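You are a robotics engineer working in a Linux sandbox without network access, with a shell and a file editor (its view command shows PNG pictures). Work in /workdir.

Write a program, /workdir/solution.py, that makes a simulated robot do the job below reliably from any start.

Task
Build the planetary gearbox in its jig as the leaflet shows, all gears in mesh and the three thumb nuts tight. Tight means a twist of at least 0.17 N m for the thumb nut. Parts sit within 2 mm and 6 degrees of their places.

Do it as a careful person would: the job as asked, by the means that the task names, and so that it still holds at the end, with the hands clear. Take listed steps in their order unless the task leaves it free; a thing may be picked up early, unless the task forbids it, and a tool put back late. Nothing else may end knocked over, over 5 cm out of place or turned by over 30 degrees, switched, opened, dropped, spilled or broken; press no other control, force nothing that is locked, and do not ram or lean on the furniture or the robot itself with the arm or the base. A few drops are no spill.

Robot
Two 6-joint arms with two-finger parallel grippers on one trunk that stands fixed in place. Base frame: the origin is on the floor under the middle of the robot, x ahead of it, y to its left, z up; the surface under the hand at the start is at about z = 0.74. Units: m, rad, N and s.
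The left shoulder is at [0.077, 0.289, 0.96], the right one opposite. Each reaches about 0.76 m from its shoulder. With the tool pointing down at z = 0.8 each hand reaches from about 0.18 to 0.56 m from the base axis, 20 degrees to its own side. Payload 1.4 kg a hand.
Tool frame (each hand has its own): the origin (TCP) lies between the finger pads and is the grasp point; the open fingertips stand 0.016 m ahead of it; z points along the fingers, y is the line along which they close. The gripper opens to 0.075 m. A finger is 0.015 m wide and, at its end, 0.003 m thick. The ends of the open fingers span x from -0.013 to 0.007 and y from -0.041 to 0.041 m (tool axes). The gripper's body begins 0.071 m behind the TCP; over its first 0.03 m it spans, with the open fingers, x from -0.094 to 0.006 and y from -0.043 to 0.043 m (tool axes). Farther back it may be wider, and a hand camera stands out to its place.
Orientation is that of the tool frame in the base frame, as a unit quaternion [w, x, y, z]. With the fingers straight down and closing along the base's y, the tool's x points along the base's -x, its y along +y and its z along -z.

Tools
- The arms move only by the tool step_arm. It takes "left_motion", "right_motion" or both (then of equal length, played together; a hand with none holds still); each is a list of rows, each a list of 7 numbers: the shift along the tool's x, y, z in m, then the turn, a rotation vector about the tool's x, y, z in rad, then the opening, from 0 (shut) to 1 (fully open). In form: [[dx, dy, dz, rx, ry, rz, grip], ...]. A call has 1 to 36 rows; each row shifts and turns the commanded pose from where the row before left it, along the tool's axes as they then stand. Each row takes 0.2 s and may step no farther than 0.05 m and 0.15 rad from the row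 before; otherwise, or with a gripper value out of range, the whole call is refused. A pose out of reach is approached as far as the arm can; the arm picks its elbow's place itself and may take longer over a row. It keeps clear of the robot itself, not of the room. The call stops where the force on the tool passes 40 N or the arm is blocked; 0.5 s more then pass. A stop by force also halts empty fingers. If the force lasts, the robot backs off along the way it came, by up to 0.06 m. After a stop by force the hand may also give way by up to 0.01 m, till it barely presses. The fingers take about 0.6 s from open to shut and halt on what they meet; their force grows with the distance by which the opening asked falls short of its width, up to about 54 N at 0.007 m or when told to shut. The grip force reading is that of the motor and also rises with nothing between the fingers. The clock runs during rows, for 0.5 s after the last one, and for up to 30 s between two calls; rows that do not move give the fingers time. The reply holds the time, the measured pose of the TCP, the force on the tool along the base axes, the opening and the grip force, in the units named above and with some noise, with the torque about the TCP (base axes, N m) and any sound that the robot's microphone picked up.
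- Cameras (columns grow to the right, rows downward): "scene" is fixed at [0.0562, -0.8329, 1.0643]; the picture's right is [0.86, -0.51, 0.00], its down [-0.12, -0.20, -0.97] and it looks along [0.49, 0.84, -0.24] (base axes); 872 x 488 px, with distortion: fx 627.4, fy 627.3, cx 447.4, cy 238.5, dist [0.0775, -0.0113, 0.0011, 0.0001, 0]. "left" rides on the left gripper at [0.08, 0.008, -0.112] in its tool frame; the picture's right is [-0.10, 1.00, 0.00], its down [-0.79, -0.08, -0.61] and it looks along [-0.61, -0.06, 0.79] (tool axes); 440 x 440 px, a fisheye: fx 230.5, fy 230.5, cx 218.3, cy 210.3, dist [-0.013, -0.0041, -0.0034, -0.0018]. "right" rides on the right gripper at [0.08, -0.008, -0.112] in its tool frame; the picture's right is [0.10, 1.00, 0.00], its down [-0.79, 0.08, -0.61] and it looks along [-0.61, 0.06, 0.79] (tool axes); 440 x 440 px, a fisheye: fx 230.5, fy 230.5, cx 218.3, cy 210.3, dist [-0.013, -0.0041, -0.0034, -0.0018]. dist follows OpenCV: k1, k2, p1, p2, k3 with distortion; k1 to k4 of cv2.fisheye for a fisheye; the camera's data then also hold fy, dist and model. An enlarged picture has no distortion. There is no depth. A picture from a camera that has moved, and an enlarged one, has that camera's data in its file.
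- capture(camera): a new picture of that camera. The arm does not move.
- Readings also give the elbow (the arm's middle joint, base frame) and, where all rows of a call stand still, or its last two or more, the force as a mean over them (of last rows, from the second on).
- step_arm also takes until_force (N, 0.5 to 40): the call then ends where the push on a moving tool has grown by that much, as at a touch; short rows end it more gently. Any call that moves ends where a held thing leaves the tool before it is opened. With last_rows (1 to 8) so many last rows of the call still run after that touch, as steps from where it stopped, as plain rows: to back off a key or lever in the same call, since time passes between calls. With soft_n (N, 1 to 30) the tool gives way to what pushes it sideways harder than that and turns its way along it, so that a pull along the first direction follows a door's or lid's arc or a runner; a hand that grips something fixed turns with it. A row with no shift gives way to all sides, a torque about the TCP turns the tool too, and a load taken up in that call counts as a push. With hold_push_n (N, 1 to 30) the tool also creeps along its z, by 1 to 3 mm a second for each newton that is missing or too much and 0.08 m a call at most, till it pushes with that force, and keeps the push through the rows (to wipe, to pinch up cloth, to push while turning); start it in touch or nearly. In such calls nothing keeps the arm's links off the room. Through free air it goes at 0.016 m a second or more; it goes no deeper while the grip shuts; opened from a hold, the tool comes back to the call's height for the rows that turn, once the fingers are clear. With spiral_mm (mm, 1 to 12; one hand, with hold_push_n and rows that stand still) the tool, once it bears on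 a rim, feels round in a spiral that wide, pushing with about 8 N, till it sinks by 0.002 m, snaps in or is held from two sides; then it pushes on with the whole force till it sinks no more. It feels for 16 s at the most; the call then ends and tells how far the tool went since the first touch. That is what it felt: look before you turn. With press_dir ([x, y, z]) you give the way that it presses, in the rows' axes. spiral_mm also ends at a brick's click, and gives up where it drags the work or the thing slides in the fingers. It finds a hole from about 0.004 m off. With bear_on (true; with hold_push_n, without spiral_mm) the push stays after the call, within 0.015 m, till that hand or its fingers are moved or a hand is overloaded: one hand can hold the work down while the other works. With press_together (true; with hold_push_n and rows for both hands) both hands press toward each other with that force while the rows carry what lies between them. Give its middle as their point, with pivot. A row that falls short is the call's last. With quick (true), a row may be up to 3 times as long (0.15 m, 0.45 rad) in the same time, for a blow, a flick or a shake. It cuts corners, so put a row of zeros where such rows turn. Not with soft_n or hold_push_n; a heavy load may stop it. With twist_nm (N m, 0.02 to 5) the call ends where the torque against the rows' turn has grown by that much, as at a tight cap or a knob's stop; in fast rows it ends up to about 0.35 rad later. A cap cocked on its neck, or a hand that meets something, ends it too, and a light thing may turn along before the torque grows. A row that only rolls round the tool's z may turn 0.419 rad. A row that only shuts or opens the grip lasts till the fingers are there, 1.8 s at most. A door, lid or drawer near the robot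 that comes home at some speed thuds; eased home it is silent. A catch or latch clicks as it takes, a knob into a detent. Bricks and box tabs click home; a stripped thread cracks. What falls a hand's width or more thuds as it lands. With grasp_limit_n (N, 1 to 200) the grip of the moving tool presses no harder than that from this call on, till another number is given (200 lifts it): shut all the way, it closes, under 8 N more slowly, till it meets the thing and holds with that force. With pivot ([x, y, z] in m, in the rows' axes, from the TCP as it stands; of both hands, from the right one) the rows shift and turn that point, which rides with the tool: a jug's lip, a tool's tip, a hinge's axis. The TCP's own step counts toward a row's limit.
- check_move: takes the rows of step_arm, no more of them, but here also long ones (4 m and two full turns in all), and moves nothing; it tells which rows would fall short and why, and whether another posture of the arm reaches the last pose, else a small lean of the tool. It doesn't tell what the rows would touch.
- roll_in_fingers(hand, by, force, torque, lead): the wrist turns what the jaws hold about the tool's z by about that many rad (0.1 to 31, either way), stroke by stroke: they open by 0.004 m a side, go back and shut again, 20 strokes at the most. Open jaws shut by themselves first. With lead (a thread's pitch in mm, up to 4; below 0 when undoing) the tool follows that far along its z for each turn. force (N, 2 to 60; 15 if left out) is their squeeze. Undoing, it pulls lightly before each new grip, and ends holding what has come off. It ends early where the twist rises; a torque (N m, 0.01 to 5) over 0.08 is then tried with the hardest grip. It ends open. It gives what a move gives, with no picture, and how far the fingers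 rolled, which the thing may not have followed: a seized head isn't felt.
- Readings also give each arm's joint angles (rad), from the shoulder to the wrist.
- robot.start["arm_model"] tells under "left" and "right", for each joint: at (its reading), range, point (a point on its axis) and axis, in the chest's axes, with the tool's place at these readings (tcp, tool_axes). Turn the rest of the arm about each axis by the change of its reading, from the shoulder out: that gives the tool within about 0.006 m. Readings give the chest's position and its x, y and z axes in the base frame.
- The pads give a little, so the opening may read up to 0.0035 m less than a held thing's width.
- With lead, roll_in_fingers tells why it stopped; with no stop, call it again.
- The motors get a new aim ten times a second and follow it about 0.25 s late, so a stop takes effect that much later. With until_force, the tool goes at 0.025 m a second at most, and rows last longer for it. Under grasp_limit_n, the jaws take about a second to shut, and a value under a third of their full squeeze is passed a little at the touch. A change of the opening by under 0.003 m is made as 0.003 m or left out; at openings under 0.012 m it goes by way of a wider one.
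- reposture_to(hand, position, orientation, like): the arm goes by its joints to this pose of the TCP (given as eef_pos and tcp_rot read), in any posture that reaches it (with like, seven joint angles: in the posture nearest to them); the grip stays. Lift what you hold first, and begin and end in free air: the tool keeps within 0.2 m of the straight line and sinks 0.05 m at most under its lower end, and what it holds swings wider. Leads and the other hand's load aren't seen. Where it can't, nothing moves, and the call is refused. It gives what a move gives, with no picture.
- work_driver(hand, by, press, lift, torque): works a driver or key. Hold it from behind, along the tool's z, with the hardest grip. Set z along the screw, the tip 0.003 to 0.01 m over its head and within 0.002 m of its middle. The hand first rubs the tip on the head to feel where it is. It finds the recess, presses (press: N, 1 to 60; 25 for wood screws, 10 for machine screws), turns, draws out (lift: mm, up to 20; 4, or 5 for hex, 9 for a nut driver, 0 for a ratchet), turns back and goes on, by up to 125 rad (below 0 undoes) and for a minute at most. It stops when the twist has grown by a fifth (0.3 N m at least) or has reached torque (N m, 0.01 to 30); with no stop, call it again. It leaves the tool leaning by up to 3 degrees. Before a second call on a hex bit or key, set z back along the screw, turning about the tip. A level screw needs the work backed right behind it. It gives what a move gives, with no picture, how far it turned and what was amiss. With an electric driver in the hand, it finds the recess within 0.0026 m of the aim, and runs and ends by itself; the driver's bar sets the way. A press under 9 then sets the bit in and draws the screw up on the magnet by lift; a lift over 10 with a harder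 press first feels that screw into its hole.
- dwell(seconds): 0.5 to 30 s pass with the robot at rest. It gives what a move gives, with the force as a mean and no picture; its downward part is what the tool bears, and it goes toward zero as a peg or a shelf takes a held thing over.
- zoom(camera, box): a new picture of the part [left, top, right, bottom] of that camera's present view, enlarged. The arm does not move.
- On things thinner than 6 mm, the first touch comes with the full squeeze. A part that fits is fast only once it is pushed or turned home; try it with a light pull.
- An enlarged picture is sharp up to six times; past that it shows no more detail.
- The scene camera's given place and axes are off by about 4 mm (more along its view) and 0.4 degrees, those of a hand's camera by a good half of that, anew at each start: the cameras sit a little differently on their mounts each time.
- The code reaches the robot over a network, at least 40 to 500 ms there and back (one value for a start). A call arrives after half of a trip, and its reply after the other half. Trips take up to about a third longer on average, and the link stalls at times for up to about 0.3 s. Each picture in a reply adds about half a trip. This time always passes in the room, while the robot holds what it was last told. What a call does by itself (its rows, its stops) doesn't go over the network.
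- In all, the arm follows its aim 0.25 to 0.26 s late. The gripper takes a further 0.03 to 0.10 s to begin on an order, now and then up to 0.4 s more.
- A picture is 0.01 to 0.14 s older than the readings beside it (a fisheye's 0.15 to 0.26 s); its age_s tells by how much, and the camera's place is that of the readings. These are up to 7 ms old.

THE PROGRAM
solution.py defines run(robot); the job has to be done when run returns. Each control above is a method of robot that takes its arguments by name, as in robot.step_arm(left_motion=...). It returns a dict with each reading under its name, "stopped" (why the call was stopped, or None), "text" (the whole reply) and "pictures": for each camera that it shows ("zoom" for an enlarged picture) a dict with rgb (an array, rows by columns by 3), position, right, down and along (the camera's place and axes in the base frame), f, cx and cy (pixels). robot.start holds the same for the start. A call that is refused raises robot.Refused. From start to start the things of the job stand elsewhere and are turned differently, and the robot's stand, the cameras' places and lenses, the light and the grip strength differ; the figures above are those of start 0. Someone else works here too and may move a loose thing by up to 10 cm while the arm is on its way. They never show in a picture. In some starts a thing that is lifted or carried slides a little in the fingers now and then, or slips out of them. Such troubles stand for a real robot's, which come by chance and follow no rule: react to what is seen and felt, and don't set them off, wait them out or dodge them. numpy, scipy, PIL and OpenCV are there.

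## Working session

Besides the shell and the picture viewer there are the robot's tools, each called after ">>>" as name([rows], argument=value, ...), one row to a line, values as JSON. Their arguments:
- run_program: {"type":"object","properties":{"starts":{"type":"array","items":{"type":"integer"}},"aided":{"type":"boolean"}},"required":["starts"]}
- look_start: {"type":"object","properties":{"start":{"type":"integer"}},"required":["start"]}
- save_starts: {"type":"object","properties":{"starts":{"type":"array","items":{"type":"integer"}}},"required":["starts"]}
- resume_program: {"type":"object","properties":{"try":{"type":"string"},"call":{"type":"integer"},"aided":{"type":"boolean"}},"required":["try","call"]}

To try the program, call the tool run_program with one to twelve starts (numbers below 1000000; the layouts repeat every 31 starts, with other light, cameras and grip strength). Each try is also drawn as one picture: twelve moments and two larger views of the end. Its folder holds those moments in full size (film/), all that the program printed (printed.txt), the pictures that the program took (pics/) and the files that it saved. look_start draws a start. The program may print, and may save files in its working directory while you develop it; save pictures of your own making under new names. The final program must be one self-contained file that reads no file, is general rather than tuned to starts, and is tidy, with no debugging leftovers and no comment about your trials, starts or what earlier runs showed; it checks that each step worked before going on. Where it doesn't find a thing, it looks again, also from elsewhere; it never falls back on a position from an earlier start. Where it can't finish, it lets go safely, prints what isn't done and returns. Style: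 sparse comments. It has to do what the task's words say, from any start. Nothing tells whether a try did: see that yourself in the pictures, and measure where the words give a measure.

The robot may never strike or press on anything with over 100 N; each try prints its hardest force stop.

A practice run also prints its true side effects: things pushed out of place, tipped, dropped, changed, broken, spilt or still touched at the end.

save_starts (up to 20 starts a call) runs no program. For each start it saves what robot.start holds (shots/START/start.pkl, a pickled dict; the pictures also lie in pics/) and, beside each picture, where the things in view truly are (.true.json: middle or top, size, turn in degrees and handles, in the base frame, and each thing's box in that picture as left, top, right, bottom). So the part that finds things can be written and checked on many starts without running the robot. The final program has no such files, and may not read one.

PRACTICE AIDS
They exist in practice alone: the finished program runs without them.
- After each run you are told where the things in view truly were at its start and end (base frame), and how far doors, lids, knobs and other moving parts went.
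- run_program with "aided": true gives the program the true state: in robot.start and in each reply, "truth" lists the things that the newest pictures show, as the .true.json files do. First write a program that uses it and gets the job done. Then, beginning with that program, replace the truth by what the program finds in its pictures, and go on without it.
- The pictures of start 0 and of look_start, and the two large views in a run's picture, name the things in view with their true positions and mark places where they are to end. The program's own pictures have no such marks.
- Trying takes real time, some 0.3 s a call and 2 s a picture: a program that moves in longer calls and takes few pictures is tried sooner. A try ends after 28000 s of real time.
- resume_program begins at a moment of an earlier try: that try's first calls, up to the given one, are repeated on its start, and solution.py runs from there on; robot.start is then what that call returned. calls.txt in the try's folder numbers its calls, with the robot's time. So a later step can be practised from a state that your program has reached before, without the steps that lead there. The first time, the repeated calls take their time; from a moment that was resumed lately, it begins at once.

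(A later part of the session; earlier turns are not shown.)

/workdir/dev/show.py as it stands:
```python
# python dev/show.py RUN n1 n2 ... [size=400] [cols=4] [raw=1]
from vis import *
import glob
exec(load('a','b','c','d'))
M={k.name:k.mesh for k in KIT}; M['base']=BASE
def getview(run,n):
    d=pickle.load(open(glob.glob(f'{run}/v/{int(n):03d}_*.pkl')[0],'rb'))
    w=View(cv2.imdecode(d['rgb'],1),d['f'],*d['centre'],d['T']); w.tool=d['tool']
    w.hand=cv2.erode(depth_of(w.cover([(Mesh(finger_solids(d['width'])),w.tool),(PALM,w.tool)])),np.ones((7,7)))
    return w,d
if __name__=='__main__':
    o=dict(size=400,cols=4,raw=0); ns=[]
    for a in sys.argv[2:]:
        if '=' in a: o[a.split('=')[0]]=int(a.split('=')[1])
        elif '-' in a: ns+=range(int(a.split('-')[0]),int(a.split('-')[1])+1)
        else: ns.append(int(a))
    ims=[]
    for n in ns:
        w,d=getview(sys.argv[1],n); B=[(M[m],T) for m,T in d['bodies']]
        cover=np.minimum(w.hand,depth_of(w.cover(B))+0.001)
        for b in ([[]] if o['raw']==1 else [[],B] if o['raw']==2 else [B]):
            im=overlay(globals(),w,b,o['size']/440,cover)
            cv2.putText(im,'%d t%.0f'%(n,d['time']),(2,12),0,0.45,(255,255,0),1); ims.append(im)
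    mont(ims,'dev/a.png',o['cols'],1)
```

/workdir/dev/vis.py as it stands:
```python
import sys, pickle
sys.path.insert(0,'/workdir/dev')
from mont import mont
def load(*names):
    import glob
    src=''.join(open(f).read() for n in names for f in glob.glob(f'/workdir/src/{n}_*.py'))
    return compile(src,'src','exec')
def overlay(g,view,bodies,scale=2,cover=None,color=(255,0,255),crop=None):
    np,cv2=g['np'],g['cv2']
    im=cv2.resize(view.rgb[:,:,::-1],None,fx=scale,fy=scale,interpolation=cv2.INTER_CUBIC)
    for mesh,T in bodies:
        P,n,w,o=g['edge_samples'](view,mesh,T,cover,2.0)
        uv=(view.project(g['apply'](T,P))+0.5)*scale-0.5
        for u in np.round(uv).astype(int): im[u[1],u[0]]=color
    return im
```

View /workdir/dev/a.png

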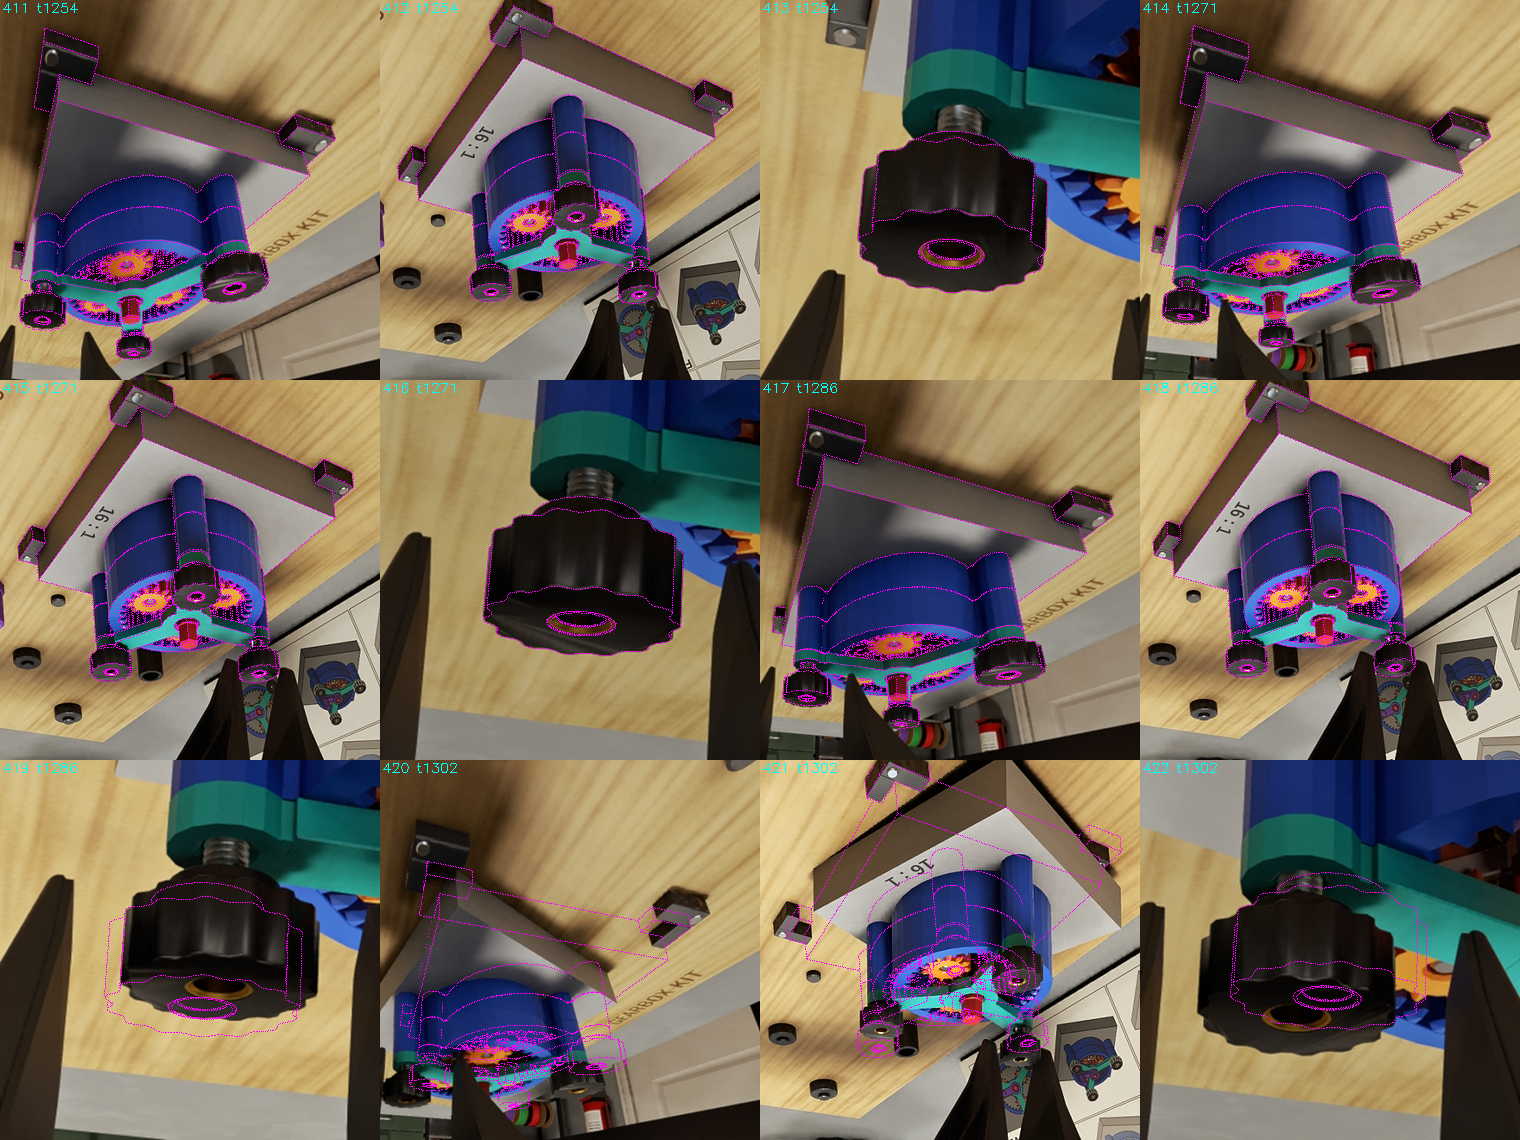

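```bash
cd /workdir; cat src/g_bench.py; grep -n "" runs/023_start0/trace.txt | sed -n '/=== STEP 16/,$p' | grep -v "TRUE" | head -70 | cut -c1-230
```

```text
# ---------------------------------------------------------------- the bench: what is where, and moving over it

FIXTURE = np.vstack([BASE.surface(1.5 * MM), STANDS.surface(1.5 * MM)])


def levelled(T, height):
    return pose(about(EZ, yaw_of(T)), (*T[:2, 3], height))


class Bench:
    def __init__(self, robot):
        self.robot = robot
        self.arms = [Arm(robot, 'left'), Arm(robot, 'right')]
        self.jig = shift(0.52, 0, PLATE)
        self.loose, self.built, self.clutter = [], [], []
        self.busy = None
        self.lay_ground()

    def other(self, arm):
        return self.arms[arm is self.arms[0]]

    def lay_ground(self):
        x, y = np.meshgrid(np.arange(1000, dtype=np.float32) * MM, np.arange(1600, dtype=np.float32) * MM - 0.8, indexing='ij')
        self.laid, back = self.jig, inv(self.jig).astype(np.float32)
        u, v = (back[k, 0] * x + back[k, 1] * y + back[k, 3] for k in (0, 1))
        self.ground = np.where((np.abs(u) < BOARD_SIZE[0]) & (np.abs(v) < BOARD_SIZE[1]), BOARD, TABLE).astype(np.float32)
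        leaflet = (u > 0.16) & (np.abs(v) < 0.31)
        self.ground[leaflet] = np.minimum(TABLE + (u[leaflet] - 0.16) * 1.9, 1.01)
        self.ground[u < TABLE_EDGE - 0.01] = TABLE - 0.05
        self.ground[x < 0.14] = 0.93
        self.ground[x < 0.08] = 1.3

    def relief(self, without=None, extra=()):
        clouds = [apply(self.jig, FIXTURE)] + self.clutter
        clouds += [apply(p.T, p.kind.cloud) for p in [*self.loose, *extra]]
        clouds += [apply(self.jig @ p.T, p.kind.cloud) for p in self.built if p is not without]
        return Relief(self.ground, clouds)

    def clear(self, arm, Ts, relief):
        """How high the hand and its load stay above everything at these poses."""
        room = relief.hand_clearance(Ts, arm.opening if arm.load is None else arm.width)
        if arm.load:
            points = apply(arm.in_hand, arm.load.kind.cloud[::15])
            room = np.minimum(room, relief.clearance(Ts, points, np.full(len(points), 2)))
        return room

    def lookout(self, arm):
        """The pose from which an idle hand watches the jig."""
        R = pointing(55 * DEG * arm.side, 48 * DEG)
        return pose(R, apply(self.jig, EZ * 0.03) - R @ (arm.mount[:3, 3] + 0.46 * unit(np.array([-0.21, 0, 1]))))

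    def leaves_room(self, arm, T):
        """Whether a hand at T stays clear of the other one at its lookout."""
        post = self.lookout(self.other(arm))
        ahead = unit(post[:3, 2] * (1, 1, 0))
        return (apply(T, HAND_POINTS) @ ahead).min() > (apply(post, HAND_POINTS) @ ahead).max() + 0.03

    def travel(self, arm, T, relief=None):
        """Gets the other arm out of the way and goes to T."""
        relief, other = relief or self.relief(), self.other(arm)
        if norm((other.pose - other.home)[:3, 3]) > 0.03:
            room = self.leaves_room(arm, arm.goal) and self.leaves_room(arm, T)
            self.park(other, self.lookout(other) if room else other.home, relief)
        self.busy = arm
        self.cross(arm, T, relief)

    def cross(self, arm, T, relief):
        """Rises, crosses over and comes down to T."""
        here = arm.goal
        tight = self.clear(arm, raised(np.array([here, T]), 0.02), relief)
        for level in np.arange(min(here[2, 3], T[2, 3]), 1.1, 0.015):
            ends = [raised(P, max(0, level - P[2, 3])) for P in (here, T)]
            start, end = (arm.joints_for(P) for P in ends)
            way = np.array([arm.true_pose(start + (end - start) * s) for s in np.linspace(0, 1, 25)])
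            apart = norm(between(way[:, None], np.array([here, T])) * (1, 1, 0, 0.15, 0.15, 0.15))
            if (self.clear(arm, way, relief) > np.minimum((tight + apart).min(1), 0.014)).all():
                break
        sinks = ends[1][2, 3] > T[2, 3]
        if ends[0][2, 3] > here[2, 3] + 2 * MM:
            arm.line(ends[0], 0.03, wait=False)
        arm.swing(ends[1], wait=not sinks)
        if sinks:
            arm.line(T, 0.025)
        if arm.stopped:
            raise Trouble('the %s arm was stopped on its way' % arm.name)
        arm.resync(1 if norm(between(arm.aim, arm.read)[:3]) > 4 * MM else 0.3)

    def park(self, arm, T, relief=None):
        if norm(between(arm.pose, T) / leeway(30, 10, 10)) > 1:
            self.cross(arm, T, relief or self.relief())

    def viewpoints(self, arm, point, distance, relief, leans=(0,), margin=0.02):
        """Poses from which the camera sees the point clear of the fingers, with their costs."""
        facing = np.arctan2(*(point - arm.shoulder)[1::-1])
        grid = np.array(list(itertools.product(np.arange(-100, 101, 20), np.arange(-14, 50, 7), leans))) * DEG
        R = pointing(facing + grid[:, 0], grid[:, 1]) @ about(EX, grid[:, 2])
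        Ts = pose(R, point - R @ (arm.mount[:3, 3] + distance * unit(np.array([-0.14, 0, 1]))))
        Ts = Ts[arm.slack(Ts) > 0.1]
        if len(Ts):
            Ts = Ts[relief.hand_clearance(Ts, SPAN) > margin]
        sight = unit((Ts @ arm.mount)[:, :3, 3] - point)
        return Ts, sight, 0.1 / arm.slack(Ts) + 3 * (1 - sight[:, 2])

    def view_of(self, point, distance, radius, unlike=(), arms=None):
        """Goes to a good place to see the point from, unlike the given views, and looks."""
        relief, options = self.relief(), []
        for arm in arms or self.arms:
            for farther in (0, 0.05, 0.12):
                Ts, sight, cost = self.viewpoints(arm, point, distance + farther, relief)
                for view in unlike:
                    cost += 4 * np.exp(-(1 - sight @ unit(view.T[:3, 3] - point)) / 0.08)
                cost += farther * 15 + norm(between(Ts, arm.pose) * (2, 2, 2, 0.3, 0.3, 0.3))
                options += [(c, arm, T) for c, T in zip(cost, Ts)]
        if not options:
            raise Trouble('no place to look from')
        _, arm, T = min(options, key=lambda o: o[0])
        arm.opening = SPAN
        self.travel(arm, T, relief)
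        return arm, arm.look(point, radius)

    # the jig

    def hidden(self, view, arm, without=(), base=False):
        """The depth of whatever may stand in front of a thing in this view."""
        bodies = [(p.mesh, self.jig @ p.T) for p in self.built if p not in without] + [(BASE, self.jig)] * base
        if arm.load and arm.load not in without:
            bodies.append((arm.load.mesh, arm.pose @ arm.in_hand))
        return np.minimum(view.hand, cv2.erode(depth_of(view.cover(bodies)), np.ones((3, 3))))

    def fit_jig(self, arm, view, starts, reach):
        cover, maps = self.hidden(view, arm), edge_maps(view, 2.5)
        found = sorted((c for T in starts for c in slides(view, BASE, T, maps, reach, 3, cover)), key=lambda c: -c[0])
        fits = [fit([view], BASE, T, leeway(20, 5, 5), (14, 10, 6, 3), [cover]) for _, T in found[:4]]
        return max(fits, key=lambda f: f.score, default=Fit(self.jig))

    def track_jig(self, arm, view):
        """The jig's pose in a view, given that it stands level and near where it was; None if it does not show."""
        cover, maps, known = self.hidden(view, arm), edge_maps(view, 2.5), levelled(self.jig, PLATE)
        for reach, turns in ((18, [0]), (90, [-4, 0, 4])):
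            starts = [known] + [T for a in turns for _, T in slides(view, BASE, known @ spin(a * DEG), maps, reach, 3, cover, 2)]
            sights = [T[:3, 3] - view.T[:3, 3] for T in starts]
            starts = [shift(*sight * (PLATE - T[2, 3]) / sight[2]) @ T for T, sight in zip(starts, sights)]
            fits = [fit([view], BASE, T, leeway(6, 0.5, 1.5, 2.5), (12, 8, 5, 3), [cover]) for T in starts]
            best = max(fits, key=lambda f: f.score - 4 * norm((f.T - known)[:3, 3]))
            if best.score > 0.42:
                return best.T
        return None

    def observe(self, arm):
        """Sees where the jig is from this arm's posture; gives the other hand's view of it, tied to that, or None."""
        seen = self.track_jig(arm, arm.look(apply(self.jig, EZ * 0.012), 0.085))
        if seen is not None:
            self.jig = seen
        if norm((self.jig - self.laid)[:2, 3]) > 8 * MM:
            self.lay_ground()
        other = self.other(arm)
        if other.load or not self.leaves_room(arm, arm.pose):
            return None
        self.park(other, self.lookout(other))
        side = other.look(apply(self.jig, EZ * 0.025), 0.095)
        own = side.hand
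        side.hand = np.minimum(own, arm.outline(side, arm.pose))
        seen = self.track_jig(arm, side)
        if seen is None:
            return None
        side.T = self.jig @ inv(seen) @ side.T
        side.hand = np.minimum(own, arm.outline(side, arm.pose))
        return side

    def note_jig(self, arm, view, T):
        arm.sightings.append((view.joints, view.slip, inv(view.T) @ T))
        self.jig = calibrate(self.arms, self.jig)

    def find_jig(self, arm):
        for k, y in enumerate((0, -0.1, 0.1, -0.2, 0.2)):
            middle = np.array([0.52, y - 0.03, PLATE])
            arm.opening = SPAN
            arm.swing(pose(pointing(0.6 * arm.side, 0.25), (0.41, middle[1] - 0.08 * arm.side, 0.99)))
            view = arm.look(middle, 0.2)
            turns = np.arange(-8, 9, 4) if k == 0 else np.arange(-45, 45, 5)
            starts = [pose(about(EZ, a * DEG), middle + (dx, dy, 0)) for a in turns for dx in (-0.06, 0.06) for dy in (-0.07, 0.07)]
            found = self.fit_jig(arm, view, starts, 60)
            found = max((fit([view], BASE, found.T @ spin(a * 90 * DEG), leeway(5, 2, 2), (6, 3), [view.hand]) for a in range(4)),
                        key=lambda f: f.score)
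            if found.score > 0.5:
                self.jig = found.T
                self.note_jig(arm, view, found.T)
                return True
        return False

    def learn_arm(self, arm):
        """Looks at the jig in many postures, which tells where the arm's readings are off."""
        self.park(self.other(arm), self.other(arm).home)
        if not self.find_jig(arm):
            return False
        self.lay_ground()
        relief = self.relief()
        Ts = np.concatenate([self.viewpoints(arm, self.jig[:3, 3], d, relief, (-15, 0, 15), 0.06)[0] for d in (0.25, 0.31)])
        Ts = Ts[(Ts[:, 2, 2] < -0.75) & (arm.slack(Ts) > 0.2)]
        joints, chosen = arm.joints_for(Ts), [arm.joints]
        for _ in range(8):
            chosen.append(joints[np.argmax(norm(joints[:, None] - np.array(chosen)).min(1))])
        chosen, fingers_seen = chosen[1:], False
        while chosen:
            q = chosen.pop(int(np.argmin(norm(np.array(chosen) - arm.joints))))
            arm.opening = SPAN if fingers_seen else 0.045
            self.cross(arm, arm.true_pose(q), relief)
            if not fingers_seen:
                fingers_seen = arm.find_fingers(arm.look(apply(arm.pose, EZ * -0.004), 0.05))
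            view = arm.look(self.jig[:3, 3], 0.125)
            found = self.fit_jig(arm, view, [self.jig @ spin(a * DEG) for a in (-3, 0, 3)], 48)
            if found.score > 0.5:
                self.note_jig(arm, view, found.T)
        return len(arm.sightings) > 3 and fingers_seen
778:[1207.8 #830 r3588] === STEP 16 thumb nut
779:[1207.8 #830 r3588] PICK thumb nut right lean 11 in part 28 tilt 39 w 24.20 slack 0.90
780:[1214.0 #832 r3593] identify v397 thumb nut OK edge 0.61 col 0.81 n 459 tilt 36 [-123.6 -357.5 -23.1] low 744.3
781:[1219.6 #836 r3598]  lower [-0.3 0.8 16.7 0.2 0.0 -0.0] -> [0.1 0.9 -0.3 0.1 -0.1 -0.0] F [-2.0 0.2 1.1]
782:[1220.7 #837 r3599]  picked width 23.5 [0.4 0.7 -0.7 0.2 0.0 -0.0] [0.8 0.7 1.0]
783:[1220.7 #837 r3599]  goal [52.0 0.0 50.9 -25.7] drop 0.00 lean 28 slack 0.73
785:[1228.2 #839 r3607] jig v398 edge 0.70 n 319 change [0.5 -1.5 -0.9 0.1 -0.1 -0.3]
786:[1228.2 #840 r3608] jig v399 edge 0.83 n 448 change [0.4 2.8 2.2 -0.3 0.1 0.1]
787:[1228.2 #841 r3609]  ranged v400 by -0.3 edge 0.76 n 29 miss -0.1 angle 88
788:[1228.2 #841 r3609] held v401 thumb nut edge 0.46 width 23.5 change [-1.2 0.2 1.5 0.3 0.5 0.3]
789:[1228.2 #842 r3611] review v402 middle c [0.1 0.1 20.7 61.9] input su [0.6 -0.0 25.1 -23.9] planet [-24.0 -0.4 25.3 -16.0] planet [12.5 -20.2 25.3 -18.7] planet [11.8 21.6 25.3 74.9]
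790:[1228.2 #842 r3611]  goal [52.0 0.0 50.9 -25.7] drop 0.00 lean 28 slack 0.77
794:[1235.2 #848 r3631]  approach [-0.2 0.8 0.0 0.2 -0.3 0.3] calls 6
795:[1236.9 #850 r3643]  lower [-0.2 0.8 3.1 0.2 -0.3 0.3] -> [-0.3 0.7 0.9 0.3 -0.5 0.3] F [-0.8 -0.5 4.4]
796:[1236.9 #851 r3645] jig v403 edge 0.68 n 326 change [0.1 -0.3 -0.5 -0.1 0.2 0.1]
797:[1236.9 #852 r3648] jig v404 edge 0.82 n 439 change [0.8 3.0 2.6 -0.3 -0.0 0.1]
798:[1236.9 #853 r3652]  ranged v405 by 0.4 edge 0.75 n 31 miss -0.1 angle 89
799:[1236.9 #853 r3652] held v406 thumb nut edge 0.52 width 23.5 change [0.3 0.1 0.9 0.6 1.3 1.1]
800:[1236.9 #853 r3652]  on course [-0.5 0.9 0.6 -0.6 0.1 -1.1]
801:[1240.0 #855 r3668]  lower [-0.6 1.3 0.7 -0.6 0.1 -1.1] -> [-0.2 0.9 0.8 0.1 -0.3 -0.0] F [0.1 0.4 4.2]
802:[1243.7 #856 r3696]  orbit -80 got -79 [1.6 1.2 5.9] F [-4.0 -1.9 3.8] twist 0.095 w 23.5
803:[1243.7 #856 r3696]  release tilt 1 lean 30
804:[1246.1 #858 r3703] jig v407 edge 0.63 n 300 change [-0.2 3.7 1.0 -0.1 0.2 -0.2]
805:[1246.1 #859 r3704] jig v408 edge 0.81 n 451 change [0.8 -0.2 2.0 -0.1 -0.3 0.2]
806:[1246.1 #860 r3706] identify v409 thumb nut OK edge 0.62 col 0.88 n 445 tilt 0 [51.7 0.5 58.0] low 827.5
807:[1246.1 #860 r3706]  ranged v410 no edge 0.66 n 74 miss -0.2 angle 26
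808:[1246.1 #860 r3706] PLACED thumb nut [-0.2 0.5 -0.3 -0.0 -0.7 -2.2]
809:[1246.1 #860 r3706] SCREW right pitch 35 range 96 -40 [52.0 0.0 50.9]
810:[1254.3 #862 r3712] jig v411 edge 0.61 n 432 change [4.6 -2.5 0.8 0.1 -0.3 0.1]
811:[1254.3 #863 r3713] jig v412 edge 0.81 n 438 change [-3.8 2.4 1.2 -0.2 -0.0 0.1]
812:[1254.3 #864 r3714] NUT v413 0.57 z 50.64 [0.5 -0.0] tilt 0.4 jig [491.7 -43.5]
813:[1265.5 #870 r3773]  orbit -136 got -135 [-3.2 1.4 4.1] F [-6.0 -3.3 3.0] twist 0.095 w 23.2
814:[1270.8 #872 r3782] jig v414 edge 0.64 n 431 change [0.7 -0.3 0.0 0.1 -0.1 -0.0]
815:[1270.8 #873 r3783] jig v415 edge 0.79 n 447 change [-4.6 2.8 1.2 -0.3 0.1 0.1]
816:[1270.8 #874 r3784] NUT v416 0.54 z 49.31 [-0.6 -0.2] tilt 0.2 jig [492.4 -43.8]
818:[1280.9 #880 r3841]  orbit -136 got -135 [-2.0 3.7 4.5] F [-6.4 -1.3 4.4] twist 0.127 w 23.8
819:[1286.1 #882 r3853] jig v417 edge 0.61 n 432 change [2.2 1.1 1.8 0.1 -0.3 0.1]
820:[1286.1 #883 r3854] JIG JUMP v418 edge 0.72 n 477 change [-6.6 1.5 -0.8 -0.3 0.4 0.0]
821:[1286.1 #884 r3856] NUT v419 0.20 z 49.51 [-0.0 0.1] tilt 0.7 jig [494.6 -42.7]
837:[1296.6 #890 r3928]  orbit -136 got -137 [18.7 7.6 20.7] F [-2.6 0.7 14.8] twist 0.099 w 23.2
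855:[1301.8 #892 r3981] NO JIG v420 edge 0.11 n 302 change None
858:[1301.8 #893 r3983] NO JIG v421 edge 0.17 n 474 change None
859:[1301.8 #893 r3983]  NO SIDE VIEW
862:[1301.8 #894 r3984] NUT v422 0.10 z 47.90 [-0.2 -0.0] tilt 0.7 jig [494.6 -42.7]
885:[1310.4 #898 r4035]  orbit -136 got -137 [10.8 2.9 10.0] F [-2.3 -3.5 6.8] twist 0.014 w 24.0
903:[1315.6 #900 r4103] NO JIG v423 edge 0.10 n 281 change None
906:[1315.6 #901 r4109] NO JIG v424 edge 0.15 n 483 change None
907:[1315.6 #901 r4109]  NO SIDE VIEW
923:[1315.6 #902 r4113] NUT v425 0.10 z 48.99 [0.1 -0.0] tilt 0.7 jig [494.6 -42.7]
959:[1326.4 #908 r4167]  orbit -136 got -136 [2.5 -3.2 3.9] F [-4.7 -3.7 0.5] twist 0.021 w 23.7
977:[1331.7 #910 r4204] NO JIG v426 edge 0.15 n 430 change None
980:[1331.7 #911 r4205] NO JIG v427 edge 0.12 n 432 change None
981:[1331.7 #911 r4205]  NO SIDE VIEW
984:[1331.7 #912 r4207] NUT v428 0.08 z 49.16 [-0.1 -0.0] tilt 0.1 jig [494.6 -42.7]
1020:[1342.6 #918 r4262]  orbit -136 got -136 [5.9 -2.8 9.5] F [-2.7 -4.6 6.1] twist 0.057 w 23.3
1039:[1347.9 #920 r4322] NO JIG v429 edge 0.16 n 352 change None
1051:[1347.9 #921 r4329] NO JIG v430 edge 0.14 n 426 change None
1052:[1347.9 #921 r4329]  NO SIDE VIEW
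1055:[1347.9 #922 r4334] NUT v431 0.03 z 47.63 [-0.3 -0.0] tilt 0.5 jig [494.6 -42.7]
1104:[1359.2 #928 r4442]  orbit -136 got -135 [9.3 3.8 14.2] F [-2.2 0.0 9.5] twist 0.137 w 23.5
1122:[1364.3 #930 r4516] NO JIG v432 edge 0.08 n 292 change None
1137:[1364.3 #931 r4527] NO JIG v433 edge 0.15 n 434 change None
1138:[1364.3 #931 r4527]  NO SIDE VIEW
1141:[1364.3 #932 r4535] NUT v434 0.04 z 47.14 [-0.1 -0.0] tilt 0.2 jig [494.6 -42.7]
1188:[1374.6 #937 r4684]  orbit -136 got -136 [9.0 5.0 12.3] F [-0.7 0.3 9.6] twist 0.028 w 23.8
1205:[1379.9 #939 r4732] NO JIG v435 edge 0.10 n 310 change None
1209:[1379.9 #940 r4737] NO JIG v436 edge 0.16 n 460 change None
1210:[1379.9 #940 r4737]  NO SIDE VIEW
1213:[1379.9 #941 r4738] NUT v437 0.09 z 48.02 [0.2 -0.0] tilt 0.2 jig [494.6 -42.7]
1239:[1390.7 #947 r4793]  orbit -136 got -136 [11.6 6.4 11.0] F [-1.3 -0.5 7.2] twist -0.000 w 24.2
```

```bash
cd /workdir; cat dev/hook.py | head -150; python - <<'E'
import pickle, numpy as np
np.set_printoptions(precision=1,suppress=True,linewidth=200)
L=pickle.load(open('runs/023_start0/log.pkl','rb'))
for l in L:
    if 1262<l[0]<1300:
        t,n,read,aim,F,M,w,j=l
        print('%.1f'%t,n,read[:3,3]*1000,(read[:3,3]-aim[:3,3])*1000,F,np.round(M,2),'%.1f'%(w*1000),np.round(np.degrees(j),0))
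E
```

```text
# ---- development hooks
import pickle, time, os, sys, functools, traceback
NOW=[0.0]; LOG=[]; TRUTH=[]; CALLS=[0]; T0=time.time()
START=int(os.environ.get('MOCK_START') or (os.getcwd().split('start')[-1] if 'start' in os.getcwd() else 0))
def fmt(x):
    if isinstance(x,np.ndarray): return '['+' '.join('%.1f'%v for v in x.ravel())+']'
    if isinstance(x,(float,np.floating)): return '%.2f'%x
    return str(x)
def say(*a):
    with open('trace.txt','a') as f: print('[%6.1f #%d r%d]'%(NOW[0],CALLS[0],time.time()-T0),*[fmt(x) for x in a],file=f)
np.set_printoptions(suppress=True,linewidth=200)
def wrap_(cls,name):
    def deco(f):
        orig=getattr(cls,name)
        setattr(cls,name,lambda *a,**k: f(orig,*a,**k))
    return deco
@wrap_(Arm,'take')
def _(o,self,reply):
    o(self,reply); NOW[0]=reply['time']
    LOG.append((NOW[0],self.name,self.read,getattr(self,'aim',None),self.force,self.torque,self.width,self.joints))
    if reply['stopped']: say('STOP',reply['stopped'][:130])
    extra=[l[:200] for l in reply['text'].split('\n') if l and l!=reply['stopped'] and not l.startswith(('time','left_','right_','chest','left joints allow','right joints allow'))]
    if extra: say('TEXT',extra)
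def slim(v): return {k:x for k,x in v.__dict__.items() if k not in('soft','hand','colours')}
def mm6(d): return np.r_[d[:3]*1e3,d[3:]/DEG]
KNOWN=[]; BENCH=[None]
def watch(things):
    for t in things:
        if 'centre' not in t: continue
        if t['name']=='ring gear' and t['centre'][2]>0.78 and t.get('tilt',0)<2: continue
        c=np.array(t['centre']); same=[k for k in KNOWN if k['name']==t['name']]
        near=min(same,key=lambda k:norm(np.array(k['centre'])-c),default=None)
        d=norm(np.array(near['centre'])-c) if near else 9
        if d<2.2*MM and abs(near.get('tilt',0)-t.get('tilt',0))<3: continue
        if BENCH[0] and any(a.load and norm(apply(a.pose@a.in_hand,a.load.mesh.middle)-c)<0.014 for a in BENCH[0].arms): continue
        if d<0.012 or (near and len(same)>={'planet gear':6,'ring gear':2,'thumb nut':3}.get(t['name'],1) and 'planet' not in t['name'] and 'nut' not in t['name']): KNOWN.remove(near)
        KNOWN.append(t)
        if BENCH[0] and NOW[0]>60: say('    TRUE',t['name'],apply(inv(BENCH[0].jig),c)*1e3,'yaw %.0f'%wrap(t.get('yaw',0)-yaw_of(BENCH[0].jig)/DEG,360),'tilt',t.get('tilt'))
@wrap_(Bench,'__init__')
def _(o,self,robot): o(self,robot); BENCH[0]=self
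class Spy:
    def __init__(s,r): s.r=r; s.start=r.start; s.Refused=r.Refused; TRUTH[:]=r.start.get('truth',[]); watch(TRUTH)
    def __getattr__(s,n):
        f=getattr(s.r,n)
        def g(**k):
            r=f(**k); CALLS[0]+=1
            if r.get('truth'): TRUTH[:]=r['truth']; watch(r['truth'])
            return r
        return g
NV=[0]; LASTVIEW=[None]
def keep(tag,view,bodies=(),**extra):
    os.makedirs('v',exist_ok=True); NV[0]+=1; name='v/%03d_%s'%(NV[0],tag.replace(' ','_'))
    d=slim(view); d['rgb']=cv2.imencode('.png',view.rgb,[cv2.IMWRITE_PNG_COMPRESSION,1])[1]
    names={id(k.mesh):k.name for k in KIT}; names[id(BASE)]='base'
    pickle.dump(dict(d,bodies=[(names[id(m)],T) for m,T in bodies],time=NOW[0],truth=list(TRUTH),**extra),open(name+'.pkl','wb'))
    return NV[0]
@wrap_(Arm,'look')
def _(o,self,*a):
    v=o(self,*a); v.arm=self.name; v.width=self.width; LASTVIEW[0]=v; return v
MATCHED=[None]; _match=match
def match(*a):
    MATCHED[0]=_match(*a); return MATCHED[0]
def stack(b): return [(p.kind.name,p.T) for p in b.built]
@wrap_(Scout,'identify')
def _(o,self,arm,view,kind,*a,**k):
    r=o(self,arm,view,kind,*a,**k); b=r or MATCHED[0][0]
    n=keep('id '+kind.name,view,[(kind.mesh,b.T)],ok=bool(r),jig=self.jig,built=stack(self))
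    say('identify v%d'%n,kind.name,'OK' if r else 'no','edge',b.score,'col',b.colour,'n %d'%b.count,'tilt %.0f'%(tilt_of(b.T)/DEG),apply(inv(self.jig),apply(b.T,kind.mesh.middle))*1e3,'low %.1f'%(apply(b.T,kind.mesh.points)[:,2].min()*1e3))
    return r
@wrap_(Scout,'scan')
def _(o,self,middle,*a):
    v=o(self,middle,*a); n=keep('scan',v,[(p.mesh,p.T) for p in self.loose],jig=self.jig); say('scan v%d'%n,apply(inv(self.jig),middle)*1e3); return v
KINDS={k.name:k for k in KIT}
def checkpoint(b,tag):
    P=lambda L:[(p.kind.name,p.T) for p in L]
    pickle.dump(dict(jig=b.jig,loose=P(b.loose),built=P(b.built),clutter=b.clutter,arms=[(a.errors,a.seat,a.given_mount,a.lens) for a in b.arms],
        more=[(a.aim,a.opening,None,a.load and a.load.kind.name,a.in_hand) for a in b.arms],calls=CALLS[0],start=dict(b.robot.start),nv=NV[0]),open('state_%s.pkl'%tag,'wb'))
    say('CHECKPOINT',tag,CALLS[0])
def restore(robot,path,cls):
    S=pickle.load(open('/workdir/runs/'+os.environ.get('MOCK_STATE',path),'rb')); robot.start=S['start']; CALLS[0]=S['calls']
    b=cls(robot); b.jig=S['jig']; b.lay_ground(); b.clutter=S['clutter']
    b.loose=[Part(KINDS[n],T) for n,T in S['loose']]; b.built=[Part(KINDS[n],T) for n,T in S.get('built',[])]
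    r=robot.dwell(seconds=0.5)
    for k,a in enumerate(b.arms):
        a.errors,a.seat,a.given_mount,a.lens=S['arms'][k]; a.take(r); a.aim=a.read; a.opening=a.width
        if 'more' in S:
            a.aim,a.opening,_,n,a.in_hand=S['more'][k]; a.load=n and Part(KINDS[n],np.eye(4))
    return b
@wrap_(Handler,'check_load')
def _(o,self,arm,side=None):
    before=arm.in_hand; r=o(self,arm,side); best=MATCHED[0][0]
    n=keep('held '+arm.load.kind.name,LASTVIEW[0],[(arm.load.mesh,best.T)],jig=self.jig,built=stack(self))
    say('held v%d'%n,arm.load.kind.name,'edge',best.score,'width %.1f'%(arm.width*1e3),'change',mm6(between(before,arm.in_hand)))
    return r
FITS=[]; _fit=fit
def fit(*a):
    f=_fit(*a); FITS.append(f); del FITS[:-8]; return f
_ranged=ranged
def ranged(view,side,mesh,T,cover):
    R=_ranged(view,side,mesh,T,cover); best=max(FITS[-5:],key=lambda f:f.score-8*norm((f.T-T)[:3,3]))
    sight,other=(unit(apply(T,mesh.middle)-v.T[:3,3]) for v in (view,side)); d=apply(best.T,mesh.middle)-apply(T,mesh.middle)
    n=keep('side',side,[(mesh,best.T)],mono=T,cover=cover.clip(0,9).astype(np.float16),eye=view.T)
    say(' ranged v%d'%n,'no' if R is T else 'by %.1f'%((R-T)[:3,3]@sight*1e3),'edge',best.score,'n %d'%best.count,'miss %.1f'%(d@unit(np.cross(sight,other))*1e3),'angle %.0f'%(np.arccos(sight@other)/DEG)); return R
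@wrap_(Bench,'observe')
def _(o,self,arm):
    r=o(self,arm)
    if not r: say(' NO SIDE VIEW')
    return r
@wrap_(Builder,'on_course')
def _(o,self,arm,target):
    r=o(self,arm,target); say(' on course' if r else ' OFF COURSE',mm6(between(target,nearest_twin(arm.load.kind,inv(self.jig)@arm.pose@arm.in_hand,target)))); return r
@wrap_(Arm,'approach')
def _(o,self,T):
    c=CALLS[0]; o(self,T); say(' approach',mm6(between(T,self.pose)),'calls',CALLS[0]-c)
@wrap_(Arm,'orbit')
def _(o,self,centre,angle,*a,**k):
    y=self.pose; o(self,centre,angle,*a,**k)
    if angle<0: say(' orbit %.0f got %.0f'%(angle/DEG,wrap(yaw_of(self.pose@inv(y))-angle)/DEG+angle/DEG),mm6(between(self.goal,self.pose))[:3],'F',self.force,'twist %.3f'%(self.torque+np.cross(self.pose[:3,3]-centre,self.force))[2],'w %.1f'%(self.width*1e3))
@wrap_(Fitter,'tighten')
def _(o,self,*a):
    r=o(self,*a); say('TIGHT' if r else 'NOT TIGHT'); return r
@wrap_(Fitter,'stroke_plan')
def _(o,self,nut):
    r=o(self,nut); say('SCREW',r[0].name,'pitch %.0f'%(np.arccos(-r[1][2,2])/DEG),'range %.0f %.0f'%(r[2]/DEG,r[3]/DEG),nut.T[:3,3]*1e3); return r
@wrap_(Bench,'fit_jig')
def _(o,self,arm,view,*a):
    f=o(self,arm,view,*a); n=keep('jig',view,[(BASE,f.T)]+[(p.mesh,f.T@p.T) for p in self.built])
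    say('jig v%d'%n,'edge',f.score,'n %d'%f.count,'change',mm6(between(self.jig,f.T))); return f
@wrap_(Bench,'track_jig')
def _(o,self,arm,view):
    T=o(self,arm,view); f=max(FITS[-3:],key=lambda f:f.score); n=keep('jig',view,[(BASE,f.T if T is None else T)]+[(p.mesh,(f.T if T is None else T)@p.T) for p in self.built])
    d=None if T is None else mm6(between(self.jig,T))
    say('NO JIG v%d'%n if T is None else 'JIG JUMP v%d'%n if norm(d[:3])>6 else 'jig v%d'%n,'edge',f.score,'n %d'%f.count,'change',d); return T
@wrap_(Handler,'clutch')
def _(o,self,part):
    r=o(self,part); say('CLUTCH',part.kind.name,r[0]); return r
@wrap_(Builder,'review')
def _(o,self,arm,side):
    o(self,arm,side); S=sum(self.stage(),[])
    if S:
        n=keep('review',LASTVIEW[0],[(p.mesh,self.jig@p.T) for p in self.built],jig=self.jig)
        say('review v%d'%n,*['%s %s'%(p.kind.name[:8],fmt(np.r_[p.T[:3,3]*1e3,yaw_of(p.T)/DEG])) for p in S])
@wrap_(Builder,'mesh_error')
def _(o,self):
    e=o(self); say('mesh error',e/DEG); return e
@wrap_(Handler,'pick')
def _(o,self,arm,part,hold,width):
    T=part.T@hold; say('PICK',part.kind.name,arm.name,'lean %.0f'%(np.arccos(-T[2,2])/DEG),'in part %.0f'%(np.arccos(-abs(hold[2,2]) if part.kind.flips and hold[2,3]<0 else -hold[2,2])/DEG),'tilt %.0f'%(tilt_of(part.T)/DEG),'w',width*1e3,'slack',arm.slack(T))
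    try: r=o(self,arm,part,hold,width)
1265.5 right [537.1 -19.  855.4] [-3.3  1.3  4.2] [-6.  -3.3  3. ] [0. 0. 0.] 23.2 [ 36.  63.  39.  64. 121.  71.]
1270.8 right [547.3 -32.7 856.9] [-0.5 -0.3  0.2] [-2.7 -0.1 -0.9] [-0. -0. -0.] 37.2 [ 22.  65.  36.  66.  55. -71.]
1272.9 right [548.4 -32.6 858.3] [-0.   0.2  2.5] [-4.1 -0.9 -0.3] [ 0. -0. -0.] 37.2 [ 22.  65.  36.  66.  55. -72.]
1273.7 right [549.1 -31.9 857.5] [0.7 0.9 1.7] [-5.1 -1.4 -0.6] [-0. -0. -0.] 37.2 [ 22.  65.  35.  66.  55. -72.]
1274.6 right [546.6 -32.7 853.6] [-1.8  0.1 -2.2] [ 3.9  1.2 -0.4] [-0.  0. -0.] 37.2 [ 22.  65.  35.  66.  55. -72.]
1275.4 right [548.  -33.1 856.4] [-0.4 -0.3  0.6] [-4.6 -0.5 -0.5] [-0. -0. -0.] 37.2 [ 22.  65.  34.  67.  55. -72.]
1276.7 right [547.2 -32.6 856.4] [-1.2  0.2  0.6] [-5.8 -2.8  0.4] [ 0.  -0.1  0. ] 23.8 [ 22.  67.  32.  68.  55. -71.]
1280.9 right [539.9 -17.9 857.2] [-2.1  3.6  4.7] [-6.4 -1.3  4.4] [ 0.  -0.1  0.1] 23.8 [ 36.  64.  37.  65. 121.  71.]
1286.1 right [547.2 -34.4 853.5] [-1.2 -1.6 -2. ] [-1.9 -1.3 -0.9] [-0.  0. -0.] 36.8 [ 22.  66.  34.  67.  55. -72.]
1288.3 right [551.1 -32.5 859. ] [ 0.8 -0.9  1.4] [-5.4 -1.4 -0.5] [-0. -0. -0.] 36.8 [ 22.  67.  31.  69.  55. -72.]
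1289.2 right [551.6 -31.4 858.8] [1.3 0.2 1.2] [-4.3 -1.6 -0.7] [ 0.  -0.1 -0. ] 36.8 [ 22.  67.  30.  69.  55. -72.]
1290.1 right [549.5 -31.6 855.9] [-0.8  0.  -1.7] [-0.8  0.  -1.1] [-0.  0.  0.] 36.8 [ 22.  69.  27.  71.  55. -72.]
1291.0 right [548.9 -31.6 857.3] [-1.4  0.  -0.3] [ 1.7 -0.3 -0.1] [ 0.  0. -0.] 36.8 [ 22.  68.  28.  70.  55. -72.]
1292.3 right [549.7 -31.  857.8] [-0.6  0.6  0.2] [3.6 1.  1.8] [ 0. -0.  0.] 23.2 [ 22.  69.  27.  71.  55. -72.]
1296.6 right [562.2 -12.9 876.1] [18.3  7.5 21.9] [-2.6  0.7 14.8] [-0.1  0.1  0.1] 23.2 [ 35.  65.  31.  64. 123.  71.]
```

```bash
cd /workdir; OMP_NUM_THREADS=1 python dev/show.py runs/023_start0 414 417 size=760 cols=2; sed -n '878,892p' runs/023_start0/calls.txt | cut -c1-250; ls runs/023_start0/pics | tail -3; ls runs/023_start0/pics | wc -l
```

```text
878 1275.4 s step_arm
879 1276.7 s step_arm
880 1280.9 s step_arm
881 1286.1 s step_arm
882 1286.3 s zoom
883 1286.7 s zoom
884 1287.1 s zoom
885 1288.3 s step_arm
886 1289.2 s step_arm
887 1290.1 s step_arm
888 1291.0 s step_arm
889 1292.3 s step_arm
890 1296.6 s step_arm
891 1301.8 s step_arm
892 1302.0 s zoom
992_zoom.png
993_zoom.json
993_zoom.png
920
```

View /workdir/dev/a.png

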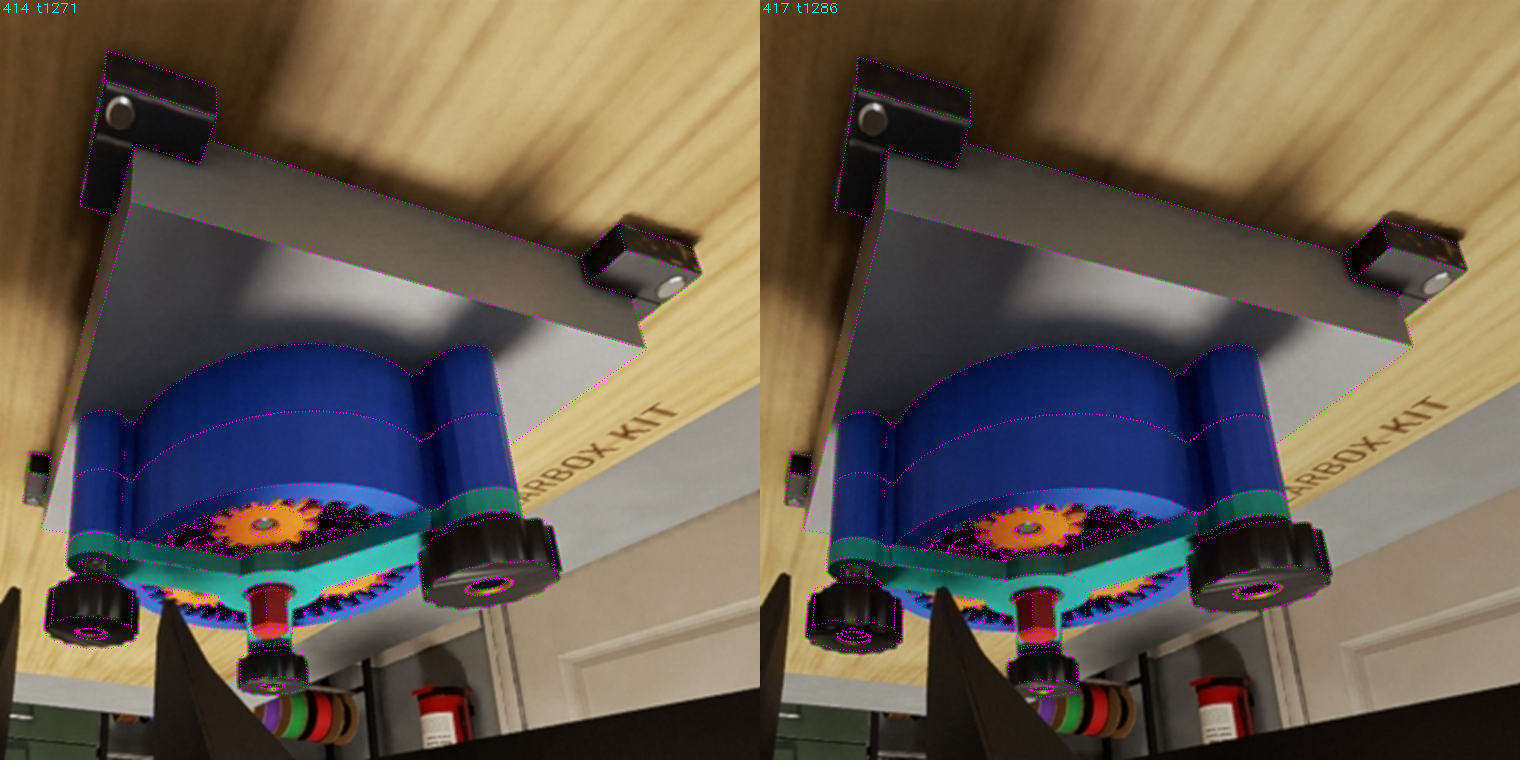

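```bash
cd /workdir; python - <<'E'
import json, numpy as np, glob
for n in (862,864,872,874,881,882,884,885):
    for f in sorted(glob.glob(f'runs/023_start0/pics/{n}_*.json')):
        if 'true' in f: continue
        d=json.load(open(f)); print(f[-16:], {k:(np.round(np.array(v)*(1000 if k=='position' else 1),4).tolist() if k in('position','along','age_s') else v) for k,v in d.items() if k in ('position','along','age_s')})
E
ls runs/023_start0/pics | grep -E "^88"
```

```text
(no output)
```

```bash
cd /workdir; ls runs/023_start0/pics | sort -n | head -10;  ls runs/023_start0/pics | sort -n | tail -4; python - <<'E'
import pickle, glob, numpy as np
np.set_printoptions(precision=2,suppress=True,linewidth=200)
for n in (411,413,414,416,417,419):
    d=pickle.load(open(glob.glob(f'runs/023_start0/v/{n}_*.pkl')[0],'rb'))
    print(n,d['tool'][:3,3]*1e3,d['tool'][:3,2],d['T'][:3,3]*1e3,d['bodies'][0][1][:3,3]*1e3)
E
```

```text
000_left.json
000_left.png
000_right.json
000_right.png
000_scene.json
000_scene.png
004_zoom.json
004_zoom.png
006_zoom.json
006_zoom.png
1179_zoom.json
1179_zoom.png
1180_zoom.json
1180_zoom.png
411 [539.92 -49.59 864.4 ] [-0.06  0.56 -0.82] [ 562.95 -180.38  910.25] [491.68 -43.5  778.21]
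413 [540.08 -49.89 864.3 ] [-0.06  0.56 -0.82] [ 563.04 -180.69  910.16] [544.31 -45.05 828.72]
414 [545.21 -51.5  849.29] [-0.06  0.58 -0.82] [ 568.38 -182.83  893.52] [492.41 -43.83 778.25]
416 [545.21 -51.5  849.29] [-0.06  0.58 -0.82] [ 568.38 -182.83  893.52] [543.85 -45.62 827.54]
417 [545.5  -52.99 846.63] [-0.06  0.57 -0.82] [ 568.82 -183.9   891.99] [494.6  -42.72 780.02]
419 [545.73 -52.88 846.73] [-0.06  0.57 -0.82] [ 569.02 -183.8   892.07] [546.31 -44.21 829.76]
```

```bash
cd /workdir; for d in runs/023_start* runs/022_start*; do echo -n "$d: "; grep " NUT v" $d/trace.txt | awk '{for(i=1;i<=NF;i++) if($i=="NUT") print $(i+2)}' | sort -n | head -6 | tr '\n' ' '; echo -n " | orbit dev max: "; grep " orbit -" $d/trace.txt | sed -E 's/.*got [-0-9]+ \[([^]]*)\].*/\1/' | awk '{printf "%.1f\n", sqrt($1*$1+$2*$2+$3*$3)}' | sort -rn | head -5 | tr '\n' ' '; echo; done; grep -h SCREW runs/023_start*/trace.txt | sed -E 's/.*SCREW//' | grep "\[52"
```

```text
runs/023_start0: 0.03 0.04 0.04 0.05 0.08 0.08  | orbit dev max: 28.9 17.4 17.2 16.0 15.0 
runs/023_start12: 0.53 0.53 0.53 0.53 0.54 0.54  | orbit dev max: 6.5 5.4 5.4 5.1 4.8 
runs/023_start13: 0.49 0.50 0.51 0.51 0.52 0.52  | orbit dev max: 8.2 5.2 4.8 4.6 4.2 
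runs/023_start14: 0.51 0.52 0.53 0.53 0.53 0.53  | orbit dev max: 4.5 4.4 4.2 4.2 4.2 
runs/023_start15: 0.27 0.54 0.56 0.57 0.57 0.57  | orbit dev max: 7.1 6.0 5.3 5.3 4.7 
runs/023_start16: 0.19 0.26 0.37 0.37 0.42 0.51  | orbit dev max: 7.2 5.9 5.7 5.6 5.2 
runs/023_start17: 0.45 0.45 0.45 0.46 0.48 0.48  | orbit dev max: 8.4 4.4 3.8 3.5 3.2 
runs/023_start21: 0.33 0.45 0.47 0.47 0.47 0.47  | orbit dev max: 5.4 5.2 4.7 4.1 3.9 
runs/023_start24: 0.33 0.45 0.47 0.47 0.48 0.48  | orbit dev max: 8.0 5.8 5.5 5.3 5.2 
runs/023_start4: 0.47 0.47 0.47 0.48 0.48 0.49  | orbit dev max: 4.8 4.2 4.2 4.0 3.7 
runs/023_start5: 0.27 0.51 0.52 0.52 0.52 0.53  | orbit dev max: 11.6 11.4 11.2 11.0 10.0 
runs/023_start7: 0.47 0.47 0.47 0.47 0.48 0.48  | orbit dev max: 9.2 6.9 5.8 5.4 5.4 
runs/022_start0: 0.47 0.48 0.48 0.49 0.49 0.49  | orbit dev max: 6.0 5.8 4.6 4.6 4.5 
runs/022_start1: 0.14 0.16 0.17 0.18 0.19 0.20  | orbit dev max: 8.3 6.7 6.3 6.0 5.8 
runs/022_start11: 0.53 0.53 0.54 0.54 0.54 0.54  | orbit dev max: 11.4 5.4 5.4 4.7 4.6 
runs/022_start12:  | orbit dev max: 
runs/022_start21: 0.44 0.45 0.46 0.46 0.46 0.46  | orbit dev max: 4.4 4.4 3.7 3.0 2.9 
runs/022_start23: 0.47 0.48 0.48 0.49 0.51 0.51  | orbit dev max: 24.1 23.2 22.2 22.0 21.6 
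runs/022_start24:  | orbit dev max: 3.4 3.3 2.4 2.3 2.2 
runs/022_start3: 0.17 0.45 0.45 0.47 0.48 0.50  | orbit dev max: 5.9 5.2 4.8 4.4 4.0 
runs/022_start4: 0.14 0.44 0.45 0.46 0.47 0.47  | orbit dev max: 5.8 5.6 3.6 3.5 3.3 
runs/022_start5:  | orbit dev max: 
runs/022_start6: 0.43 0.44 0.45 0.46 0.48 0.49  | orbit dev max: 5.8 4.5 4.3 4.2 4.0 
runs/022_start9: 0.24 0.28 0.37 0.42 0.43 0.45  | orbit dev max: 7.7 6.7 5.4 4.3 4.3 
 right pitch 35 range 96 -40 [52.0 0.0 50.9]
 right pitch 35 range 92 -36 [52.0 0.0 46.8]
 right pitch 35 range 92 -36 [52.0 0.0 46.8]
 right pitch 35 range 92 -36 [52.0 0.0 46.8]
 right pitch 35 range 92 -36 [52.0 0.0 46.8]
 right pitch 35 range 92 -36 [52.0 0.0 46.8]
 right pitch 35 range 92 -36 [52.0 0.0 46.8]
 right pitch 35 range 92 -36 [52.0 0.0 46.8]
 right pitch 35 range 92 -36 [52.0 0.0 46.8]
 right pitch 35 range 92 -36 [52.0 0.0 46.8]
 right pitch 35 range 92 -36 [52.0 0.0 46.8]
 right pitch 35 range 92 -36 [52.0 0.0 46.8]
 right pitch 35 range 92 -36 [52.0 0.0 46.8]
 right pitch 35 range 92 -36 [52.0 0.0 46.8]
 right pitch 35 range 92 -36 [52.0 0.0 46.8]
 right pitch 35 range 92 -36 [52.0 0.0 46.8]
 right pitch 35 range 92 -36 [52.0 0.0 46.8]
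 right pitch 35 range 92 -36 [52.0 0.0 46.8]
 right pitch 35 range 92 -36 [52.0 0.0 46.8]
 right pitch 35 range 92 -36 [52.0 0.0 46.8]
 left pitch 35 range 29 -91 [52.0 0.0 50.9]
 right pitch 56 range 76 -36 [52.0 0.0 50.9]
 left pitch 28 range 38 -90 [52.0 0.0 50.9]
 left pitch 56 range 18 -70 [52.0 0.0 50.9]
 left pitch 35 range 35 -93 [52.0 0.0 50.9]
 right pitch 7 range 126 -82 [52.0 0.0 50.9]
 right pitch 35 range 82 -46 [52.0 0.0 50.9]
 right pitch 42 range 79 -25 [52.0 0.0 50.9]
 right pitch 28 range 96 -48 [52.0 0.0 50.9]
 left pitch 56 range 23 -73 [52.0 0.0 50.9]
 right pitch 42 range 74 -38 [52.0 0.0 50.9]
```

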